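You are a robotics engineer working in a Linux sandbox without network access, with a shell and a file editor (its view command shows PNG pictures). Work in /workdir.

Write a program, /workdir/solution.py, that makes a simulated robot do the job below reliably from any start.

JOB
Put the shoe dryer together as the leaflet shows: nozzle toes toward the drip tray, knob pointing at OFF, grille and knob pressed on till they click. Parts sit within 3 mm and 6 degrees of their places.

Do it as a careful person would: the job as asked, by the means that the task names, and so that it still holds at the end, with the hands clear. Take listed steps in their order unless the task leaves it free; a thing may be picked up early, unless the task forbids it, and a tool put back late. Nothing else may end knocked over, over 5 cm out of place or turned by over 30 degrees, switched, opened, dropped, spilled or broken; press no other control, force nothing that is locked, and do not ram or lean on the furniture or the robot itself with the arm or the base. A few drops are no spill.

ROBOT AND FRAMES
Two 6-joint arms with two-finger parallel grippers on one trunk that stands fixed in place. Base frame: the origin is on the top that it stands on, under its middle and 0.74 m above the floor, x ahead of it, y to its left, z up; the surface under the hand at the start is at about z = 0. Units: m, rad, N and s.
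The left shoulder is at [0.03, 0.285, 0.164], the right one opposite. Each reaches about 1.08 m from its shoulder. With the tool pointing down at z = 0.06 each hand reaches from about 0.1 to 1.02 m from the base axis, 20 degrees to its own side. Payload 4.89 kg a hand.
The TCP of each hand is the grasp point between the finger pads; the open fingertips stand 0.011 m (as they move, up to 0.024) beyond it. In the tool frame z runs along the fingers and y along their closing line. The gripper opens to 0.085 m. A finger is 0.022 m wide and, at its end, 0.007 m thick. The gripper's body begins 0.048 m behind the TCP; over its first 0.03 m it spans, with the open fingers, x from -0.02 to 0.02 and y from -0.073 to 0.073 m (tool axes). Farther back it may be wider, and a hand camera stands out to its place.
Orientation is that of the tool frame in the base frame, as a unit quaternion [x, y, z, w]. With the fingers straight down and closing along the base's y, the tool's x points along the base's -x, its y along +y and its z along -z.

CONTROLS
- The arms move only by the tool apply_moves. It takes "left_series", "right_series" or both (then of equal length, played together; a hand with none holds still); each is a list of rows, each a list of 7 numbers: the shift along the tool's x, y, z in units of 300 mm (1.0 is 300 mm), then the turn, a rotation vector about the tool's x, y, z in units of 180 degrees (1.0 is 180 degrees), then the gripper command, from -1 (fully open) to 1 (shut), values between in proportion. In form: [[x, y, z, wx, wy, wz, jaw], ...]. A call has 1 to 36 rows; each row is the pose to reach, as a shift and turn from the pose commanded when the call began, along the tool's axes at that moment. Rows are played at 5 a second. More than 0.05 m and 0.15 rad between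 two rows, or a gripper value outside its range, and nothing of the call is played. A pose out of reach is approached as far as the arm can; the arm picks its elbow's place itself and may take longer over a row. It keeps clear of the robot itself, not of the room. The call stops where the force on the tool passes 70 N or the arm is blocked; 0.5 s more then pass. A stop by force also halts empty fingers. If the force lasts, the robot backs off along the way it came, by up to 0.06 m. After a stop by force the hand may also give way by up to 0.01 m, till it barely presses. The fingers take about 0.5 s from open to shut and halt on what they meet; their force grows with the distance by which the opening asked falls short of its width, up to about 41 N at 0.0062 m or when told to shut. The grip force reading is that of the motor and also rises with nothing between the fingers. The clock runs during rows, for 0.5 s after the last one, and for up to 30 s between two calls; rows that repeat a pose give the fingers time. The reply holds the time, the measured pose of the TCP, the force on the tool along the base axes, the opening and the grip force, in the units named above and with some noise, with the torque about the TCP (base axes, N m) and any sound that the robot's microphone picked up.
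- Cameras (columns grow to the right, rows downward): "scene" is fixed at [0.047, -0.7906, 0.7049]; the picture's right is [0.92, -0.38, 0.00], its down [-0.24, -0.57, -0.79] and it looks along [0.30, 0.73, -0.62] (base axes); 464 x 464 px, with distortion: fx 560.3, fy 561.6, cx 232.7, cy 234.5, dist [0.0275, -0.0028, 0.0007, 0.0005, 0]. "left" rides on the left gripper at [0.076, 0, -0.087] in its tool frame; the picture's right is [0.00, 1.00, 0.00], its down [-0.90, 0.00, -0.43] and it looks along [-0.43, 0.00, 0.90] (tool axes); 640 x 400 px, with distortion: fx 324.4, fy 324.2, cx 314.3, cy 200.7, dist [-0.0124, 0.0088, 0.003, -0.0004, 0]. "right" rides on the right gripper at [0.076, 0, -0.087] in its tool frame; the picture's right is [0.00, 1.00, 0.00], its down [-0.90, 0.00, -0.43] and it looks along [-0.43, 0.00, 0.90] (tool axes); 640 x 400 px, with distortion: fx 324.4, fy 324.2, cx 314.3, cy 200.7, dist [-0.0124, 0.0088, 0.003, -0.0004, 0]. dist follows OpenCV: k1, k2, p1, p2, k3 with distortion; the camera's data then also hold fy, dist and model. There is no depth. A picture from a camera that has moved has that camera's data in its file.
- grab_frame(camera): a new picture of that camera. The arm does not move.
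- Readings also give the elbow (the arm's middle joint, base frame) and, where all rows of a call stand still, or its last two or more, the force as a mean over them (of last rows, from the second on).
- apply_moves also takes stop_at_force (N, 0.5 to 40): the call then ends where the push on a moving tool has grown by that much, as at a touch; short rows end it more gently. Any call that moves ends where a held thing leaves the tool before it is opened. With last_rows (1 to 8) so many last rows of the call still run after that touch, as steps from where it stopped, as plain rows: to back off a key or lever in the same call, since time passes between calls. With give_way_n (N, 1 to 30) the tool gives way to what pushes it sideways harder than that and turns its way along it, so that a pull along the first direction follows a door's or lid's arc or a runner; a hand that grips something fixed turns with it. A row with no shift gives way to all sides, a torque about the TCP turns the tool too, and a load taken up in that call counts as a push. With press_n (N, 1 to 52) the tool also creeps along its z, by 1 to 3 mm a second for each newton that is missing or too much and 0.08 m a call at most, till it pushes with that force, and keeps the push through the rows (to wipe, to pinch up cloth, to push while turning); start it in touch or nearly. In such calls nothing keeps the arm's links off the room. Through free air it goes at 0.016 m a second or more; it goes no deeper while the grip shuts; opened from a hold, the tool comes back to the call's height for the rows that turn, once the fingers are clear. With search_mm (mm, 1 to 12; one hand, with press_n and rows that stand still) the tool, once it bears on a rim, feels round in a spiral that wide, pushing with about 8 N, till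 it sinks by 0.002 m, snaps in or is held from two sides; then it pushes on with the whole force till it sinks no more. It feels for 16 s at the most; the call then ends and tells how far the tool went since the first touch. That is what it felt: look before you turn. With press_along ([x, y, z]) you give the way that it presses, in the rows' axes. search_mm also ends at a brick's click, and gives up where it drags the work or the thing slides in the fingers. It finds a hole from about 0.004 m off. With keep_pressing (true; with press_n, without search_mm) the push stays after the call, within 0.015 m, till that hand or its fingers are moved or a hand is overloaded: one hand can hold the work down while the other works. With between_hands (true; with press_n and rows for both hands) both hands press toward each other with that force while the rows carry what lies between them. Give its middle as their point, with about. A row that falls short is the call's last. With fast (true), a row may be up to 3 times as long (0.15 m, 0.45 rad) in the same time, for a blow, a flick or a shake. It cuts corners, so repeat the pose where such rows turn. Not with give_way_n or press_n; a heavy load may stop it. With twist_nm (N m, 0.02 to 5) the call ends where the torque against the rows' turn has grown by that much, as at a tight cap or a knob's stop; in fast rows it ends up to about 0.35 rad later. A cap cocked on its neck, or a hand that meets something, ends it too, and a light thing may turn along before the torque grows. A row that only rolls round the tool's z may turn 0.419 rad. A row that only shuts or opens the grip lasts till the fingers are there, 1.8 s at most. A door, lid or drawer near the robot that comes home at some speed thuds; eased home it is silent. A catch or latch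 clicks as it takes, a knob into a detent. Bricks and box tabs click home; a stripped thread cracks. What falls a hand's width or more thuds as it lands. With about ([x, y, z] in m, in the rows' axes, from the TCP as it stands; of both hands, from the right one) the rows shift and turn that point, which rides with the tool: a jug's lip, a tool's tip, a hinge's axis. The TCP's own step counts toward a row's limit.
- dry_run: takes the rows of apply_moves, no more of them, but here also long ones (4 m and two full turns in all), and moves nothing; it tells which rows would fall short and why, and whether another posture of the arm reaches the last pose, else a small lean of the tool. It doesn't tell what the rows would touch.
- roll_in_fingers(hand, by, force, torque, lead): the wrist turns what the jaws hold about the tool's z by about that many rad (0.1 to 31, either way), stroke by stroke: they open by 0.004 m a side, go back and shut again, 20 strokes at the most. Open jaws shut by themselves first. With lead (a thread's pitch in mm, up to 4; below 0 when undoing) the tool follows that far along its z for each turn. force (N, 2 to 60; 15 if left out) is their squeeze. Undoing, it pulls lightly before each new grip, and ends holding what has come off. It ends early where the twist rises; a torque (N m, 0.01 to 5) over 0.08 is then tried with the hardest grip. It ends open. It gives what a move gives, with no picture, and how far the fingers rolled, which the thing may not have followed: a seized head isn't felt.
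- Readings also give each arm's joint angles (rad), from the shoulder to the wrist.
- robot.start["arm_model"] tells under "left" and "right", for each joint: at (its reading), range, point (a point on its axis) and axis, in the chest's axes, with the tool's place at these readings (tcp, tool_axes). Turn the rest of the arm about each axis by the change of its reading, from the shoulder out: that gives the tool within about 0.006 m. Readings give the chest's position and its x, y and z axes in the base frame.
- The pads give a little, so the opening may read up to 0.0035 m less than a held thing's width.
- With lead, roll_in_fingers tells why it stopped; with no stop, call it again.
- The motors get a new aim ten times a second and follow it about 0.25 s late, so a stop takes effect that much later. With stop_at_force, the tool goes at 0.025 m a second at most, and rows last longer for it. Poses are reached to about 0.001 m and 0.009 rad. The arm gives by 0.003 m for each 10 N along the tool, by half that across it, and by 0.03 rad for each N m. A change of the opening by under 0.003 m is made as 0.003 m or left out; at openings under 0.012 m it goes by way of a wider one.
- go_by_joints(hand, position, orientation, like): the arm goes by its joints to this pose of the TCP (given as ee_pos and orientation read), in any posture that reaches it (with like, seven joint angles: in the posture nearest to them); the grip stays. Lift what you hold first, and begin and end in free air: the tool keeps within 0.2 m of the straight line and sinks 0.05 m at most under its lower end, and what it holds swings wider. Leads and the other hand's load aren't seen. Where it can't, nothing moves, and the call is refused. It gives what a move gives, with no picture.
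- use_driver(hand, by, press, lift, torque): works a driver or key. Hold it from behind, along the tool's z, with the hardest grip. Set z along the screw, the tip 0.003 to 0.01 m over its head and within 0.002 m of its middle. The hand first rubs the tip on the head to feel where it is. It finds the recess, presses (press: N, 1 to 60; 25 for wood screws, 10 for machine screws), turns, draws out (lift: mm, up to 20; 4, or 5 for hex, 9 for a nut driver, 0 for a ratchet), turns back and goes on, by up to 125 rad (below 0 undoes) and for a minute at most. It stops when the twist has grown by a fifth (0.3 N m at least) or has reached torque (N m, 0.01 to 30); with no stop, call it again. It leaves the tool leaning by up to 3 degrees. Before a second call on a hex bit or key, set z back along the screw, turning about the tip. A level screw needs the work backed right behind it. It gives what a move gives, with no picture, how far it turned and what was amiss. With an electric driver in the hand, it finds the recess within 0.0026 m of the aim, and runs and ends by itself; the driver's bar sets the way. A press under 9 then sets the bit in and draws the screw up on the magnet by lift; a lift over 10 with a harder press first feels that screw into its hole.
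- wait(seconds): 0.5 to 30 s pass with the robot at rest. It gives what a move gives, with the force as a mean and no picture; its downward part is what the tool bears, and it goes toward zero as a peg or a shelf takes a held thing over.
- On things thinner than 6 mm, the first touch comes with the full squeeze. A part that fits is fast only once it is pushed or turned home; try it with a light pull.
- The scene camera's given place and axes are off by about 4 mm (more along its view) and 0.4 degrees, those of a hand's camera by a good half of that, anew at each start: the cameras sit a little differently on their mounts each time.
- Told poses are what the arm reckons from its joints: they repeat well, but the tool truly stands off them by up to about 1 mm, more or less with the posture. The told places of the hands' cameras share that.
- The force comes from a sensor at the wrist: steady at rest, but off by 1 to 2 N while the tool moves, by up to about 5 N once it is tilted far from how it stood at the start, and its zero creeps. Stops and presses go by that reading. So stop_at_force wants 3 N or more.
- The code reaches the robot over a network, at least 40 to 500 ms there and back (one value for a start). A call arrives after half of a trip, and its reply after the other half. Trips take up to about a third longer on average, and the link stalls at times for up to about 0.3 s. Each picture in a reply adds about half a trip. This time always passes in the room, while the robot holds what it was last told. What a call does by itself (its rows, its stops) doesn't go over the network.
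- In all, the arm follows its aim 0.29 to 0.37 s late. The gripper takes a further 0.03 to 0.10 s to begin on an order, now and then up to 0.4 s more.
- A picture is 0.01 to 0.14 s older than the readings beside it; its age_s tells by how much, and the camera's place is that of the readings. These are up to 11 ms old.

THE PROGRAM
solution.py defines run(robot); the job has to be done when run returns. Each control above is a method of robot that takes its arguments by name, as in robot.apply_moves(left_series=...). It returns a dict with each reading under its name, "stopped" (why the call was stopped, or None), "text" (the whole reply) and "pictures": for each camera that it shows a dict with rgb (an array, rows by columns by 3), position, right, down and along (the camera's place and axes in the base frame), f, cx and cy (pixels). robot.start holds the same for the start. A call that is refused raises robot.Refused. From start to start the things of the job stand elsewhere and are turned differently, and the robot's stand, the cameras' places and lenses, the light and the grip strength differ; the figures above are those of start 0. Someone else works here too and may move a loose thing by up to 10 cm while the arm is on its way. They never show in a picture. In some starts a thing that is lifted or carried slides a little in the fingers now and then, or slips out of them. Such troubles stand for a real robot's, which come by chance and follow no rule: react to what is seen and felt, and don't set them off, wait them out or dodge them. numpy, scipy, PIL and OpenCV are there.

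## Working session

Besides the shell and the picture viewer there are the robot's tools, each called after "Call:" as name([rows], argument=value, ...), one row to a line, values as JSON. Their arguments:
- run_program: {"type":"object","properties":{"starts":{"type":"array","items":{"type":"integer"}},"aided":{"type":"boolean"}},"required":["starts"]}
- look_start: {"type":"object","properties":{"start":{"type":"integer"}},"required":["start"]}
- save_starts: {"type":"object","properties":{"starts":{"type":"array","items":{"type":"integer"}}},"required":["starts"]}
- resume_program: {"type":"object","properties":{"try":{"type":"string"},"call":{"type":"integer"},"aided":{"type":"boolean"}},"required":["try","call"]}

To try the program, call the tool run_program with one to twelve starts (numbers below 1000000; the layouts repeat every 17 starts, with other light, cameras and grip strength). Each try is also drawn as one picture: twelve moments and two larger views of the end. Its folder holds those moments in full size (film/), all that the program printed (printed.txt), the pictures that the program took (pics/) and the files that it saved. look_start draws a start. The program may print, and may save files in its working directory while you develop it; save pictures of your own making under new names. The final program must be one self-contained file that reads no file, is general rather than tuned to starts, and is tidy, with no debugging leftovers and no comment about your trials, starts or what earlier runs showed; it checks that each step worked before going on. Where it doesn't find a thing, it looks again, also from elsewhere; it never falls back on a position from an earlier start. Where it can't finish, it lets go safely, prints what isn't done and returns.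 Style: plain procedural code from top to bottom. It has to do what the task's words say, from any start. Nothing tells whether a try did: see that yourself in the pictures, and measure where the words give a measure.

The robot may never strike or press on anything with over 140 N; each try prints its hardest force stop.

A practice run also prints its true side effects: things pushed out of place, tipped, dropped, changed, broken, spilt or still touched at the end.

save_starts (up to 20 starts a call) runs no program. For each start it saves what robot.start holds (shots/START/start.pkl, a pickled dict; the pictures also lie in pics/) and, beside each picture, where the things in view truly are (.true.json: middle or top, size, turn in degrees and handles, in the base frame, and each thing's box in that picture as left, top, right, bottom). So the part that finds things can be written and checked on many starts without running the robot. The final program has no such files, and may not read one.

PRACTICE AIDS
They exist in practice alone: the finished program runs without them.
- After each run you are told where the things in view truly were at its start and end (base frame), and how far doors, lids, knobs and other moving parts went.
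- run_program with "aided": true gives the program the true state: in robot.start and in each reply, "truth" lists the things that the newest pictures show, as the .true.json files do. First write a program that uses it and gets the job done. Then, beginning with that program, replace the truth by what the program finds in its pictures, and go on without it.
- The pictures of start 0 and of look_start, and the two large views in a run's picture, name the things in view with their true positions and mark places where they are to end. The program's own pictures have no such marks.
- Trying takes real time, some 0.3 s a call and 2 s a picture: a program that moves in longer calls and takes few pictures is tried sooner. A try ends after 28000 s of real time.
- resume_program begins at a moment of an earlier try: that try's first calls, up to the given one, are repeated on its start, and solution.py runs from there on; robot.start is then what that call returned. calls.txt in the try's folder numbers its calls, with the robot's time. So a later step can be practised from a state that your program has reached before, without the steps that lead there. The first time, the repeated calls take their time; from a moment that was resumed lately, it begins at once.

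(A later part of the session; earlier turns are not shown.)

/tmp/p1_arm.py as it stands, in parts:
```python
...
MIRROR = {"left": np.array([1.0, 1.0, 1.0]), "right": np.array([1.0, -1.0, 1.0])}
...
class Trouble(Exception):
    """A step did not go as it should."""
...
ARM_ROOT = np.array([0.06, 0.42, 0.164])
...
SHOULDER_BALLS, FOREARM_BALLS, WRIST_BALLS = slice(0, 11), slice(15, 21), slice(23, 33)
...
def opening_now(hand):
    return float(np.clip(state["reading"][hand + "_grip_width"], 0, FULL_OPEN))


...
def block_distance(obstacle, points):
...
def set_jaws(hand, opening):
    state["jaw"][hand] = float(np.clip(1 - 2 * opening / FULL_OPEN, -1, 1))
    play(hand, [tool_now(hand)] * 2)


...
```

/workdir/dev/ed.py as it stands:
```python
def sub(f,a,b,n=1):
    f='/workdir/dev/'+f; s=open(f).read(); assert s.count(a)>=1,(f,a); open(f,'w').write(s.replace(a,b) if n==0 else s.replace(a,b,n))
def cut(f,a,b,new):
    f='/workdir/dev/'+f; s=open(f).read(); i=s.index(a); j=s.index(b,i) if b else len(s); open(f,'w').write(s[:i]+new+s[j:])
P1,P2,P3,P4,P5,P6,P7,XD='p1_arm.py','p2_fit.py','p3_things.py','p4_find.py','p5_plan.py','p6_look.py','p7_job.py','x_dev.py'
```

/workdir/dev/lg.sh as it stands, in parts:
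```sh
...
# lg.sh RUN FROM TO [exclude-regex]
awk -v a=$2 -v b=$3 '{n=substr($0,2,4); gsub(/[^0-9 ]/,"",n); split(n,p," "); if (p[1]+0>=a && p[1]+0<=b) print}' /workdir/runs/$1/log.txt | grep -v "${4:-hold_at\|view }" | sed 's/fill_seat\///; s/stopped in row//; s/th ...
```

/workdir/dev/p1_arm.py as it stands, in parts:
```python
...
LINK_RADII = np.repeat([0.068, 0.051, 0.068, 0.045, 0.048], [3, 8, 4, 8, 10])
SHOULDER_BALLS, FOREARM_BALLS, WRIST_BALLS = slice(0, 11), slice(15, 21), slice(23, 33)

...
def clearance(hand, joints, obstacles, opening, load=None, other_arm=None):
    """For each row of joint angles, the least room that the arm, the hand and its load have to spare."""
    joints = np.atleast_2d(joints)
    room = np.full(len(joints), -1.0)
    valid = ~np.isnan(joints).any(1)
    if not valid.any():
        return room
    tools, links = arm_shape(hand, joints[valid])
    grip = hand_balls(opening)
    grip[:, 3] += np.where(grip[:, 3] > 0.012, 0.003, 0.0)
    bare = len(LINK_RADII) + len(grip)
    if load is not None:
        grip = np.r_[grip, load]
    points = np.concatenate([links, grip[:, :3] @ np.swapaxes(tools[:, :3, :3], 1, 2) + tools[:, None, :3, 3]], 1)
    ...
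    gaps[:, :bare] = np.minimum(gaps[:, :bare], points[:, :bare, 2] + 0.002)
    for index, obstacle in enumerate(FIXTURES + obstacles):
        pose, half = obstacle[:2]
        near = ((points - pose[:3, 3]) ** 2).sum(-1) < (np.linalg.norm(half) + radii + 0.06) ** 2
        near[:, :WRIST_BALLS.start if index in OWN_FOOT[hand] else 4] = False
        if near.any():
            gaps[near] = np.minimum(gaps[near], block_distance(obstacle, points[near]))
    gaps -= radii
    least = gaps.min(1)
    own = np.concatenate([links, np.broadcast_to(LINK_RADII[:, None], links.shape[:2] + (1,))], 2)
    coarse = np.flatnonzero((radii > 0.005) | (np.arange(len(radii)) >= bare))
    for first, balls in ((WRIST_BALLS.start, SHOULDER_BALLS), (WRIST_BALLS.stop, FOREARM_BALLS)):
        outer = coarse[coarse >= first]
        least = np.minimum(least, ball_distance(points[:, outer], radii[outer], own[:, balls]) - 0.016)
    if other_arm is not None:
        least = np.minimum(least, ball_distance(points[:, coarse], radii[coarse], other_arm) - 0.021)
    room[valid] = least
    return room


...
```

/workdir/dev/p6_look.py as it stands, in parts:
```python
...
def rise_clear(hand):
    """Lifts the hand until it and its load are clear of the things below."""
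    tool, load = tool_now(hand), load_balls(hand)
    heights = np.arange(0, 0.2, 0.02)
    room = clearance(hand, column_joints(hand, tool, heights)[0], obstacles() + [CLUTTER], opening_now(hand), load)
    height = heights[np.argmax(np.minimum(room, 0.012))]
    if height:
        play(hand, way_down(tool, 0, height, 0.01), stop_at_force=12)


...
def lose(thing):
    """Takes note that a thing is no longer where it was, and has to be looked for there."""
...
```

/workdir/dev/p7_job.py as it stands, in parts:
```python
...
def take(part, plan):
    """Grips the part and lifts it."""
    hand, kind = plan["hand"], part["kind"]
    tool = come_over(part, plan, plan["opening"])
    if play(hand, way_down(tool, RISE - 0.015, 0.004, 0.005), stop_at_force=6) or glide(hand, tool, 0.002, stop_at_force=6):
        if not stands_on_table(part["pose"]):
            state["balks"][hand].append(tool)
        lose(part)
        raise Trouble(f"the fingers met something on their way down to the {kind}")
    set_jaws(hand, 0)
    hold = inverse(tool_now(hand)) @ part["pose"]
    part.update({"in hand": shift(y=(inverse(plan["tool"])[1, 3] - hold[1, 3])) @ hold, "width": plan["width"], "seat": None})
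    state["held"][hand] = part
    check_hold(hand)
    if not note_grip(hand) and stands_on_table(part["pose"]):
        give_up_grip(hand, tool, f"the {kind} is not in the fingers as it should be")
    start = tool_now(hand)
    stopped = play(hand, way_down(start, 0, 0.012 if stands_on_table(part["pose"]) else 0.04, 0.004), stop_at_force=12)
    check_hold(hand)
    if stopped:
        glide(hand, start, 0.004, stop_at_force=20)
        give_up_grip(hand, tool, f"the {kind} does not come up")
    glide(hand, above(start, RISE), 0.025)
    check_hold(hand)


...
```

View /workdir/pics/a.png

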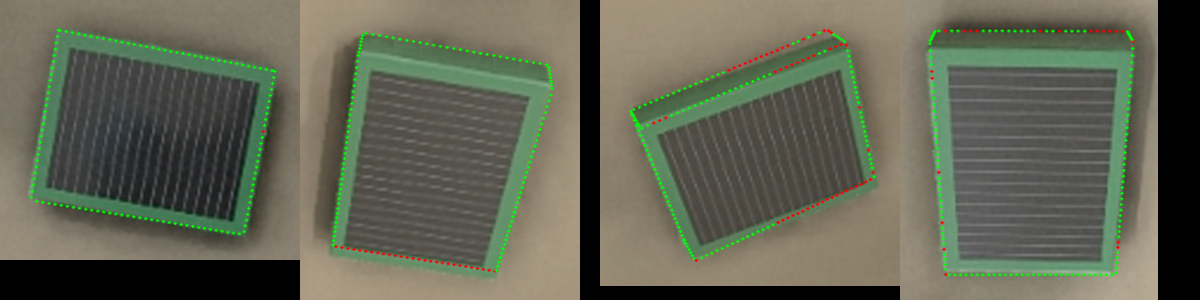

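```bash
cd /workdir; export OMP_NUM_THREADS=1; python3 - <<'E'
exec(open('dev/ed.py').read())
sub(P1,'''    least = gaps.min(1)
''','''    least = gaps.min(1)
    for obstacle in obstacles:
        if np.linalg.norm(obstacle[0][:3, 3] - ARM_ROOT * MIRROR[hand]) < 0.3:
            least = np.minimum(least, 4 * (block_distance(obstacle, links[:, 1]) - SHOULDER_RADIUS))
''')
sub(P1,'''SHOULDER_BALLS, FOREARM_BALLS''','''SHOULDER_RADIUS = 0.081
SHOULDER_BALLS, FOREARM_BALLS''')
sub(P1,'''    """For each row of joint angles, the least room that the arm, the hand and its load have to spare."""
''','''    """For each row of joint angles, the least room that the arm, the hand and its load have to spare.

    The shoulder sweeps low over what stands near the arm's foot; its way is so exact that its room counts fourfold.
    """
''')
sub(P7,'''    set_jaws(hand, 0)
    hold =''','''    if plan["width"] > 0.045:
        set_jaws(hand, plan["width"] - 0.01)
        if opening_now(hand) < plan["width"] - 0.006:
            set_jaws(hand, plan["opening"])
            lose(part)
            raise Trouble(f"the {kind} is not between the fingers")
    set_jaws(hand, 0)
    hold =''')
sub(P7,'''    """Grips the part and lifts it."""''','''    """Grips the part and lifts it.

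    A wide grip is tried before the jaws are told to shut: shutting on nothing, the fingers would reach into the table.
    """''')
E
grep -n "SEAT 0" -A40 runs/030_start95/log.txt | sed 's/fill_seat\///; s/stopped in row//; s/the force on the tool changed by as.*//; s/stop_at_force/saf/; s/  */ /g; s/, /,/g' | cut -c1-190 | grep -v "view \|hold_at"; grep -n "met something" -B8 -A3 runs/030_start95/log.txt | head -14 | cut -c1-200; grep -n "closely\|take tray" runs/030_start95/log.txt | cut -c1-150; cat dev/t_plan2.py | head -40
```

```text
72:[ 50 111.3] SEAT 0 filter
73-[ 50 111.3] take filter [472.9,161.5,0.0] yaw 161.2 tilt 0.0 right tilt 0 width 0.014 open 0.038 score 0.0351 goal [342.9,23.9,22.0] yaw 87.2 tilt 0.0
74-[ 51 120.5] r take/come_over/set_jaws 2 [452.8,73.3,190.1] F [0.17,0.22,0.32] T [-0.05,0.0,-0.01] w 0.0376 
75-[ 52 125.4] r go_over/go/follow 21 [473.4,161.2,185.5] F [-0.2,-0.7,-0.3] T [0.09,-0.07,0.01] w 0.0376 
77-[ 55 126.8] r take/come_over/glide 2 [472.5,161.5,170.8] F [-0.1,0.3,-0.7] T [-0.06,-0.03,0.0] w 0.0376 
78-[ 56 131.7] r take 21 {'saf': 6} [471.2,160.7,70.7] F [0.1,0.3,-0.1] T [-0.05,0.02,0.01] w 0.0376 
79-[ 57 133.0] r take/glide 3 {'saf': 6} [473.5,161.6,66.1] F [0.0,0.4,-0.7] T [-0.08,-0.01,0.02] w 0.0376 
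80-[ 58 134.5] r take/set_jaws 2 [473.3,161.6,66.3] F [-0.09,0.41,0.14] T [-0.08,-0.01,0.02] w 0.0139 
82-[ 59 134.5] grip [-0.01,-0.27,0.0] [-0.02,-0.0,-0.04] sup 0.90 seen 0.59 [473.0,161.1,-0.0] yaw 161.4 tilt 0.0 
83-[ 60 135.9] r take 3 {'saf': 12} [473.2,161.5,78.1] F [-0.1,0.1,-0.7] T [0.0,-0.04,0.0] w 0.0139 
84-[ 61 137.8] r take/glide 6 [472.9,161.4,186.1] F [0.3,0.2,-0.7] T [-0.04,0.02,-0.01] w 0.0139 
85-[ 62 140.7] r go_over/go/follow 11 [344.0,24.0,186.4] F [0.3,0.2,-0.7] T [-0.06,0.02,-0.02] w 0.0139 
87-[ 64 140.7] held same [343.5,23.9,120.1] yaw 87.1 tilt 0.2 
88-[ 64 140.7] body [-0.39,-0.11,-0.0] [-0.0,-0.0,0.0] sup 1.00 seen 0.55 [339.1,-46.1,0.0] yaw -92.8 tilt 0.0 
91-[ 66 143.1] held same [342.6,23.9,74.3] yaw 87.2 tilt 0.2 
92-[ 66 143.1] body [-0.03,-0.19,-0.0] [-0.0,0.0,-0.01] sup 0.99 seen 0.38 [339.1,-46.3,0.0] yaw -92.8 tilt 0.0 
95-[ 69 150.7] r insert/feel_in/glide 22 {'saf': 3.5} [344.1,23.2,91.7] F [-0.2,0.0,0.9] T [-0.01,-0.13,0.02] w 0.0139 STOP 22 (right hand): 
96-[ 70 152.2] r insert/feel_in/press 4 {'press_n': 6} [344.0,23.3,91.6] F [-1.42,-0.38,4.28] T [-0.06,-0.19,0.0] w 0.0139 
97-[ 71 153.7] r insert/feel_in/press 4 {'press_n': 12} [344.1,23.6,91.4] F [-2.79,-0.88,9.79] T [-0.08,-0.29,-0.02] w 0.0139 
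98-[ 72 155.2] r insert/feel_in/press 4 {'press_n': 12} [344.0,23.4,91.2] F [-2.87,-0.21,11.36] T [-0.03,-0.4,0.01] w 0.0139 
99-[ 73 156.7] r insert/feel_in/press 4 {'press_n': 12} [344.0,23.4,91.2] F [-2.91,-0.05,11.25] T [-0.06,-0.39,0.01] w 0.0139 
100-[ 74 158.2] r insert/feel_in/press 4 {'press_n': 12} [344.0,23.4,91.2] F [-2.92,-0.04,11.22] T [-0.05,-0.44,0.01] w 0.0139 
101-[ 75 159.8] r insert/feel_in/press 4 {'press_n': 12} [344.0,23.4,91.2] F [-2.97,-0.04,11.22] T [-0.04,-0.36,0.01] w 0.0139 
102-[ 76 164.7] r insert/glide 21 {'saf': 10} [344.0,23.7,145.3] F [-0.3,0.1,-0.7] T [-0.04,-0.06,-0.01] w 0.0139 
104-[ 77 164.7] held [-0.39,0.0,3.01] [-0.0,-0.5,0.0] [343.2,23.7,76.0] yaw 87.1 tilt 0.1 
105-[ 77 164.7] body [-0.04,0.1,-0.0] [-0.0,0.0,-0.01] sup 0.99 seen 0.40 [339.1,-46.2,0.0] yaw -92.8 tilt 0.0 
108-[ 79 166.2] held same [342.5,22.6,73.8] yaw 87.1 tilt 0.1 
109-[ 79 166.2] body [-0.22,-0.09,-0.0] [-0.0,-0.0,-0.0] sup 0.99 seen 0.40 [338.8,-46.3,0.0] yaw -92.8 tilt 0.0 
112-[ 82 174.1] r insert/feel_in/glide 22 {'saf': 3.5} [343.6,23.6,91.5] F [-0.4,0.0,0.4] T [-0.06,-0.16,0.01] w 0.0139 STOP 22 (right hand): 
220-[165  316.9]      r go/park/follow 15  [609.8, -394.8, 436.8] F [-0.4, -0.4, 0.4] T [0.06, -0.02, 0.07] w 0.0272  
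221-[166  320.3]      l go_over/go/follow 13  [261.7, -140.0, 652.0] F [-0.6, -1.7, 0.5] T [0.15, -0.01, 0.15] w 0.0304  
222-[167  326.2]      r go_over/go/follow 26  [180.6, 249.5, 159.0] F [0.1, -0.3, -0.3] T [0.05, -0.03, 0.0] w 0.0272  
223-[169  326.2]      view 45 right fill_seat/take/come_over age 0.023
224-[170  327.5]      r take/come_over/glide 2  [182.2, 248.0, 142.3] F [-0.4, 0.4, -0.3] T [-0.07, -0.08, 0.03] w 0.0272  
225-[171  332.4]      r fill_seat/take 21 {'stop_at_force': 6} [180.4, 248.7, 44.0] F [-0.3, -0.9, 4.8] T [-0.08, -0.01, 0.03] w 0.0275  
226-[172  333.9]      r fill_seat/take/glide 4 {'stop_at_force': 6} [181.0, 248.5, 39.5] F [-0.1, -0.5, 1.7] T [0.0, -0.07, 0.03] w 0.0272 STOP stopped in row 4 (right hand): the force on the tool cha
227-[172  333.9]   LOSE tray [130.6, 268.1, 0.0] yaw 0.9 tilt 0.0 sup 0.71 seen 0.76 0.7115384615384616
228:[172  333.9]  ! take the fingers met something on their way down to the tray
229:[172  333.9]  ! fill_seat the fingers met something on their way down to the tray
230:[172  333.9] PRINT the fingers met something on their way down to the tray
231-[172  333.9] RECOVER
232-[173  338.6]      r recover/rise_clear 10 {'stop_at_force': 12} [180.7, 248.1, 139.3] F [-0.1, -0.1, -0.6] T [0.02, -0.04, 0.01] w 0.0272  
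233-[174  340.1]      r look_around/look/set_jaws 2  [180.7, 248.1, 139.3] F [-0.03, -0.15, -0.6] T [0.01, -0.02, 0.0] w 0.0852  
56:[ 50  111.3]   closely tube 3 [457.0, 35.0, -0.0] yaw 41.9 tilt 0.0 up 1.00 worth 0.92 [457.  35.  47.]  cpu 7
218:[163  310.2]  take tray [129.6, 268.1, 0.0] yaw 1.0 tilt 0.0 right tilt 0 width 0.003 open 0.027 score 0.0326 goal [250.8, -42.0, 14.0] yaw -92.9 
256:[187  373.0]   closely tray 3 [134.9, 205.1, 0.0] yaw -179.7 tilt 0.0 up 1.00 worth 0.78 [135. 205.  10.]  cpu 26
259:[187  373.0]  take tray [134.9, 205.1, 0.0] yaw -179.7 tilt 0.0 right tilt 0 width 0.003 open 0.027 score 0.0333 goal [250.8, -42.0, 14.0] yaw -92
exec(open('/workdir/dev/vlib.py').read())
import json,os
SEATS=[('filter',(-.07,0,.022)),('wheel',(0,0,.022)),('knob',(.07,-.01,.06)),('grille',(0,0,.054)),('tray',(0,-.09,.014))]+[(k,(x,0,z)) for k,z in(('tube',.06),('tube',.135),('nozzle',.21)) for x in(.12,-.12)]
WALL={0:.538,9:.638,13:.638,1:.638,2:.538,3:.538,4:.538,5:.638,6:.538,7:.538,8:.588,10:.538,11:.538,12:.688,16:.638,14:.538,15:.588}
def layout(s):
    f=[r for r in RUNS if r.endswith(f'start{s}')]
    if f: T=pickle.load(open(f'/workdir/runs/{f[0]}/data.pkl','rb'))['truth']
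    else:
        T=[]
        for p in glob.glob(f'/workdir/shots/{s}/pics/*.true.json'):
            j=json.load(open(p)); j=j if isinstance(j,list) else j['things']
            T+=[t for t in j if 'centre' in t and not any(t['name']==u['name'] and t['centre']==u['centre'] for u in T)]
    return [t for t in T if t['name'] in KIND]
if not os.path.exists('/workdir/dev/layouts.pkl'): pickle.dump({s:layout(s) for s in range(17)},open('/workdir/dev/layouts.pkl','wb'))
LAY=pickle.load(open('/workdir/dev/layouts.pkl','rb'))
def setup(s):
    reset(); state.update(reading=pickle.load(open(f'/workdir/shots/{s}/start.pkl','rb')),unknown=[]); state['left wall']=WALL[s]; state['right edge']=1.17-WALL[s]
    state['things']=[{'kind':KIND[t['name']],'pose':true_pose(t)} for t in LAY[s]]; state['body']=[t for t in state['things'] if t['kind']=='body'][0]
if __name__=='__main__':
  for s in map(int,sys.argv[1:]):
    setup(s); out=[]; t0=time.time()
    for k,at in SEATS:
        seat=state['body']['pose']@shift(*at)
        for it in range(5):
            P=[p for p in state['things'] if p['kind']==k and p.get('seat') is None]
            plans=[(plan_fitting(p,seat),p) for p in P]; plans=[x for x in plans if x[0]]
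            if plans:
                pl,p=max(plans,key=lambda x:x[0]['score']); p['pose']=pl['goal']; p['seat']=1; out.append(f"{k[:2]}:{pl['hand'][0]}{pl['score']*1000:.0f}"+('n' if pl['opening']-pl['width']<.012 else '')+('w' if pl['merit']<1 else '')); break
            t1=time.time(); h=next((h for h in(plan_help(p,seat) for p in P) if h),None)
            if not h: out.append(k+' STUCK' if P else k+' absent'); [p.update(seat=1,pose=seat) for p in P[:1]]; break
            out.append(f"[move {h[0]['kind']} {h[0]['pose'][:2,3].round(2)} {h[1]['hand'][0]} tilt{h[1]['tilt']} w{h[1]['width']} ->{h[1]['goal'][:2,3].round(2)} {time.time()-t1:.1f}s]"); h[0]['pose']=h[1]['goal']
    print(s,' '.join(out),f'{time.time()-t0:.1f}s',flush=True)
```

```bash
cd /workdir; ls; ls dev; cat dev/build.sh; wc -l dev/p*.py; cat dev/t_plan2.py
```

```text
dev
lay.py
pics
runs
shots
solution.py
start0
bak24
bak26
bak30
build.sh
cache.pkl
dlib.py
dplan0.txt
drops_020.pkl
dsheet.py
e.py
ed.py
filter.pkl
geo.py
grips.pkl
gt_020_0.pkl
gt_020_1.pkl
kin0.py
layouts.pkl
lg.sh
m_body.py
m_body2.py
m_cal.py
m_fing.py
m_parts.py
m_tray.py
mk_cache.py
mk_grips.py
mk_nozzle.py
mk_resume.py
mk_seat.py
mk_tray.py
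nozpar.pkl
nozzle.pkl
o1.txt
p1_arm.py
p2_fit.py
p3_things.py
p4_find.py
p5_plan.py
p6_look.py
p7_job.py
run_find.sh
s55.pkl
s62.pkl
seat.pkl
sheet.py
solution_019.py
solution_027.py
t1.py
t2.py
t3.py
t4.py
t_dplan.py
t_dry.py
t_find.py
t_grips.py
t_gt.py
t_held.py
t_held2.py
t_held3.py
t_insp.py
t_nozzle.py
t_plan.py
t_plan2.py
t_rests.py
t_seat.py
t_slips.py
t_tray.py
t_tumble.py
tray.pkl
tube.pkl
vlib.py
x_base.py
x_collect.py
x_dev.py
x_drop.py
x_dry.py
x_exp.py
x_insert.py
x_insert2.py
x_resume.py
x_small.py
x_tray.py
x_tumble.py
xlib.py
#!/bin/bash
# build.sh [dev]
cd /workdir
cat dev/p[1-7]_*.py > solution.py
if [ "$1" != "" ]; then cat dev/x_dev.py >> solution.py; fi
for f in "${@:2}"; do cat $f >> solution.py; done
python3 -c "import ast;ast.parse(open('/workdir/solution.py').read())" && wc -l solution.py
   379 dev/p1_arm.py
   269 dev/p2_fit.py
    98 dev/p3_things.py
   345 dev/p4_find.py
   412 dev/p5_plan.py
   254 dev/p6_look.py
   613 dev/p7_job.py
  2370 total
exec(open('/workdir/dev/vlib.py').read())
import json,os
SEATS=[('filter',(-.07,0,.022)),('wheel',(0,0,.022)),('knob',(.07,-.01,.06)),('grille',(0,0,.054)),('tray',(0,-.09,.014))]+[(k,(x,0,z)) for k,z in(('tube',.06),('tube',.135),('nozzle',.21)) for x in(.12,-.12)]
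WALL={0:.538,9:.638,13:.638,1:.638,2:.538,3:.538,4:.538,5:.638,6:.538,7:.538,8:.588,10:.538,11:.538,12:.688,16:.638,14:.538,15:.588}
def layout(s):
    f=[r for r in RUNS if r.endswith(f'start{s}')]
    if f: T=pickle.load(open(f'/workdir/runs/{f[0]}/data.pkl','rb'))['truth']
    else:
        T=[]
        for p in glob.glob(f'/workdir/shots/{s}/pics/*.true.json'):
            j=json.load(open(p)); j=j if isinstance(j,list) else j['things']
            T+=[t for t in j if 'centre' in t and not any(t['name']==u['name'] and t['centre']==u['centre'] for u in T)]
    return [t for t in T if t['name'] in KIND]
if not os.path.exists('/workdir/dev/layouts.pkl'): pickle.dump({s:layout(s) for s in range(17)},open('/workdir/dev/layouts.pkl','wb'))
LAY=pickle.load(open('/workdir/dev/layouts.pkl','rb'))
def setup(s):
    reset(); state.update(reading=pickle.load(open(f'/workdir/shots/{s}/start.pkl','rb')),unknown=[]); state['left wall']=WALL[s]; state['right edge']=1.17-WALL[s]
    state['things']=[{'kind':KIND[t['name']],'pose':true_pose(t)} for t in LAY[s]]; state['body']=[t for t in state['things'] if t['kind']=='body'][0]
if __name__=='__main__':
  for s in map(int,sys.argv[1:]):
    setup(s); out=[]; t0=time.time()
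    for k,at in SEATS:
        seat=state['body']['pose']@shift(*at)
        for it in range(5):
            P=[p for p in state['things'] if p['kind']==k and p.get('seat') is None]
            plans=[(plan_fitting(p,seat),p) for p in P]; plans=[x for x in plans if x[0]]
            if plans:
                pl,p=max(plans,key=lambda x:x[0]['score']); p['pose']=pl['goal']; p['seat']=1; out.append(f"{k[:2]}:{pl['hand'][0]}{pl['score']*1000:.0f}"+('n' if pl['opening']-pl['width']<.012 else '')+('w' if pl['merit']<1 else '')); break
            t1=time.time(); h=next((h for h in(plan_help(p,seat) for p in P) if h),None)
            if not h: out.append(k+' STUCK' if P else k+' absent'); [p.update(seat=1,pose=seat) for p in P[:1]]; break
            out.append(f"[move {h[0]['kind']} {h[0]['pose'][:2,3].round(2)} {h[1]['hand'][0]} tilt{h[1]['tilt']} w{h[1]['width']} ->{h[1]['goal'][:2,3].round(2)} {time.time()-t1:.1f}s]"); h[0]['pose']=h[1]['goal']
    print(s,' '.join(out),f'{time.time()-t0:.1f}s',flush=True)
```

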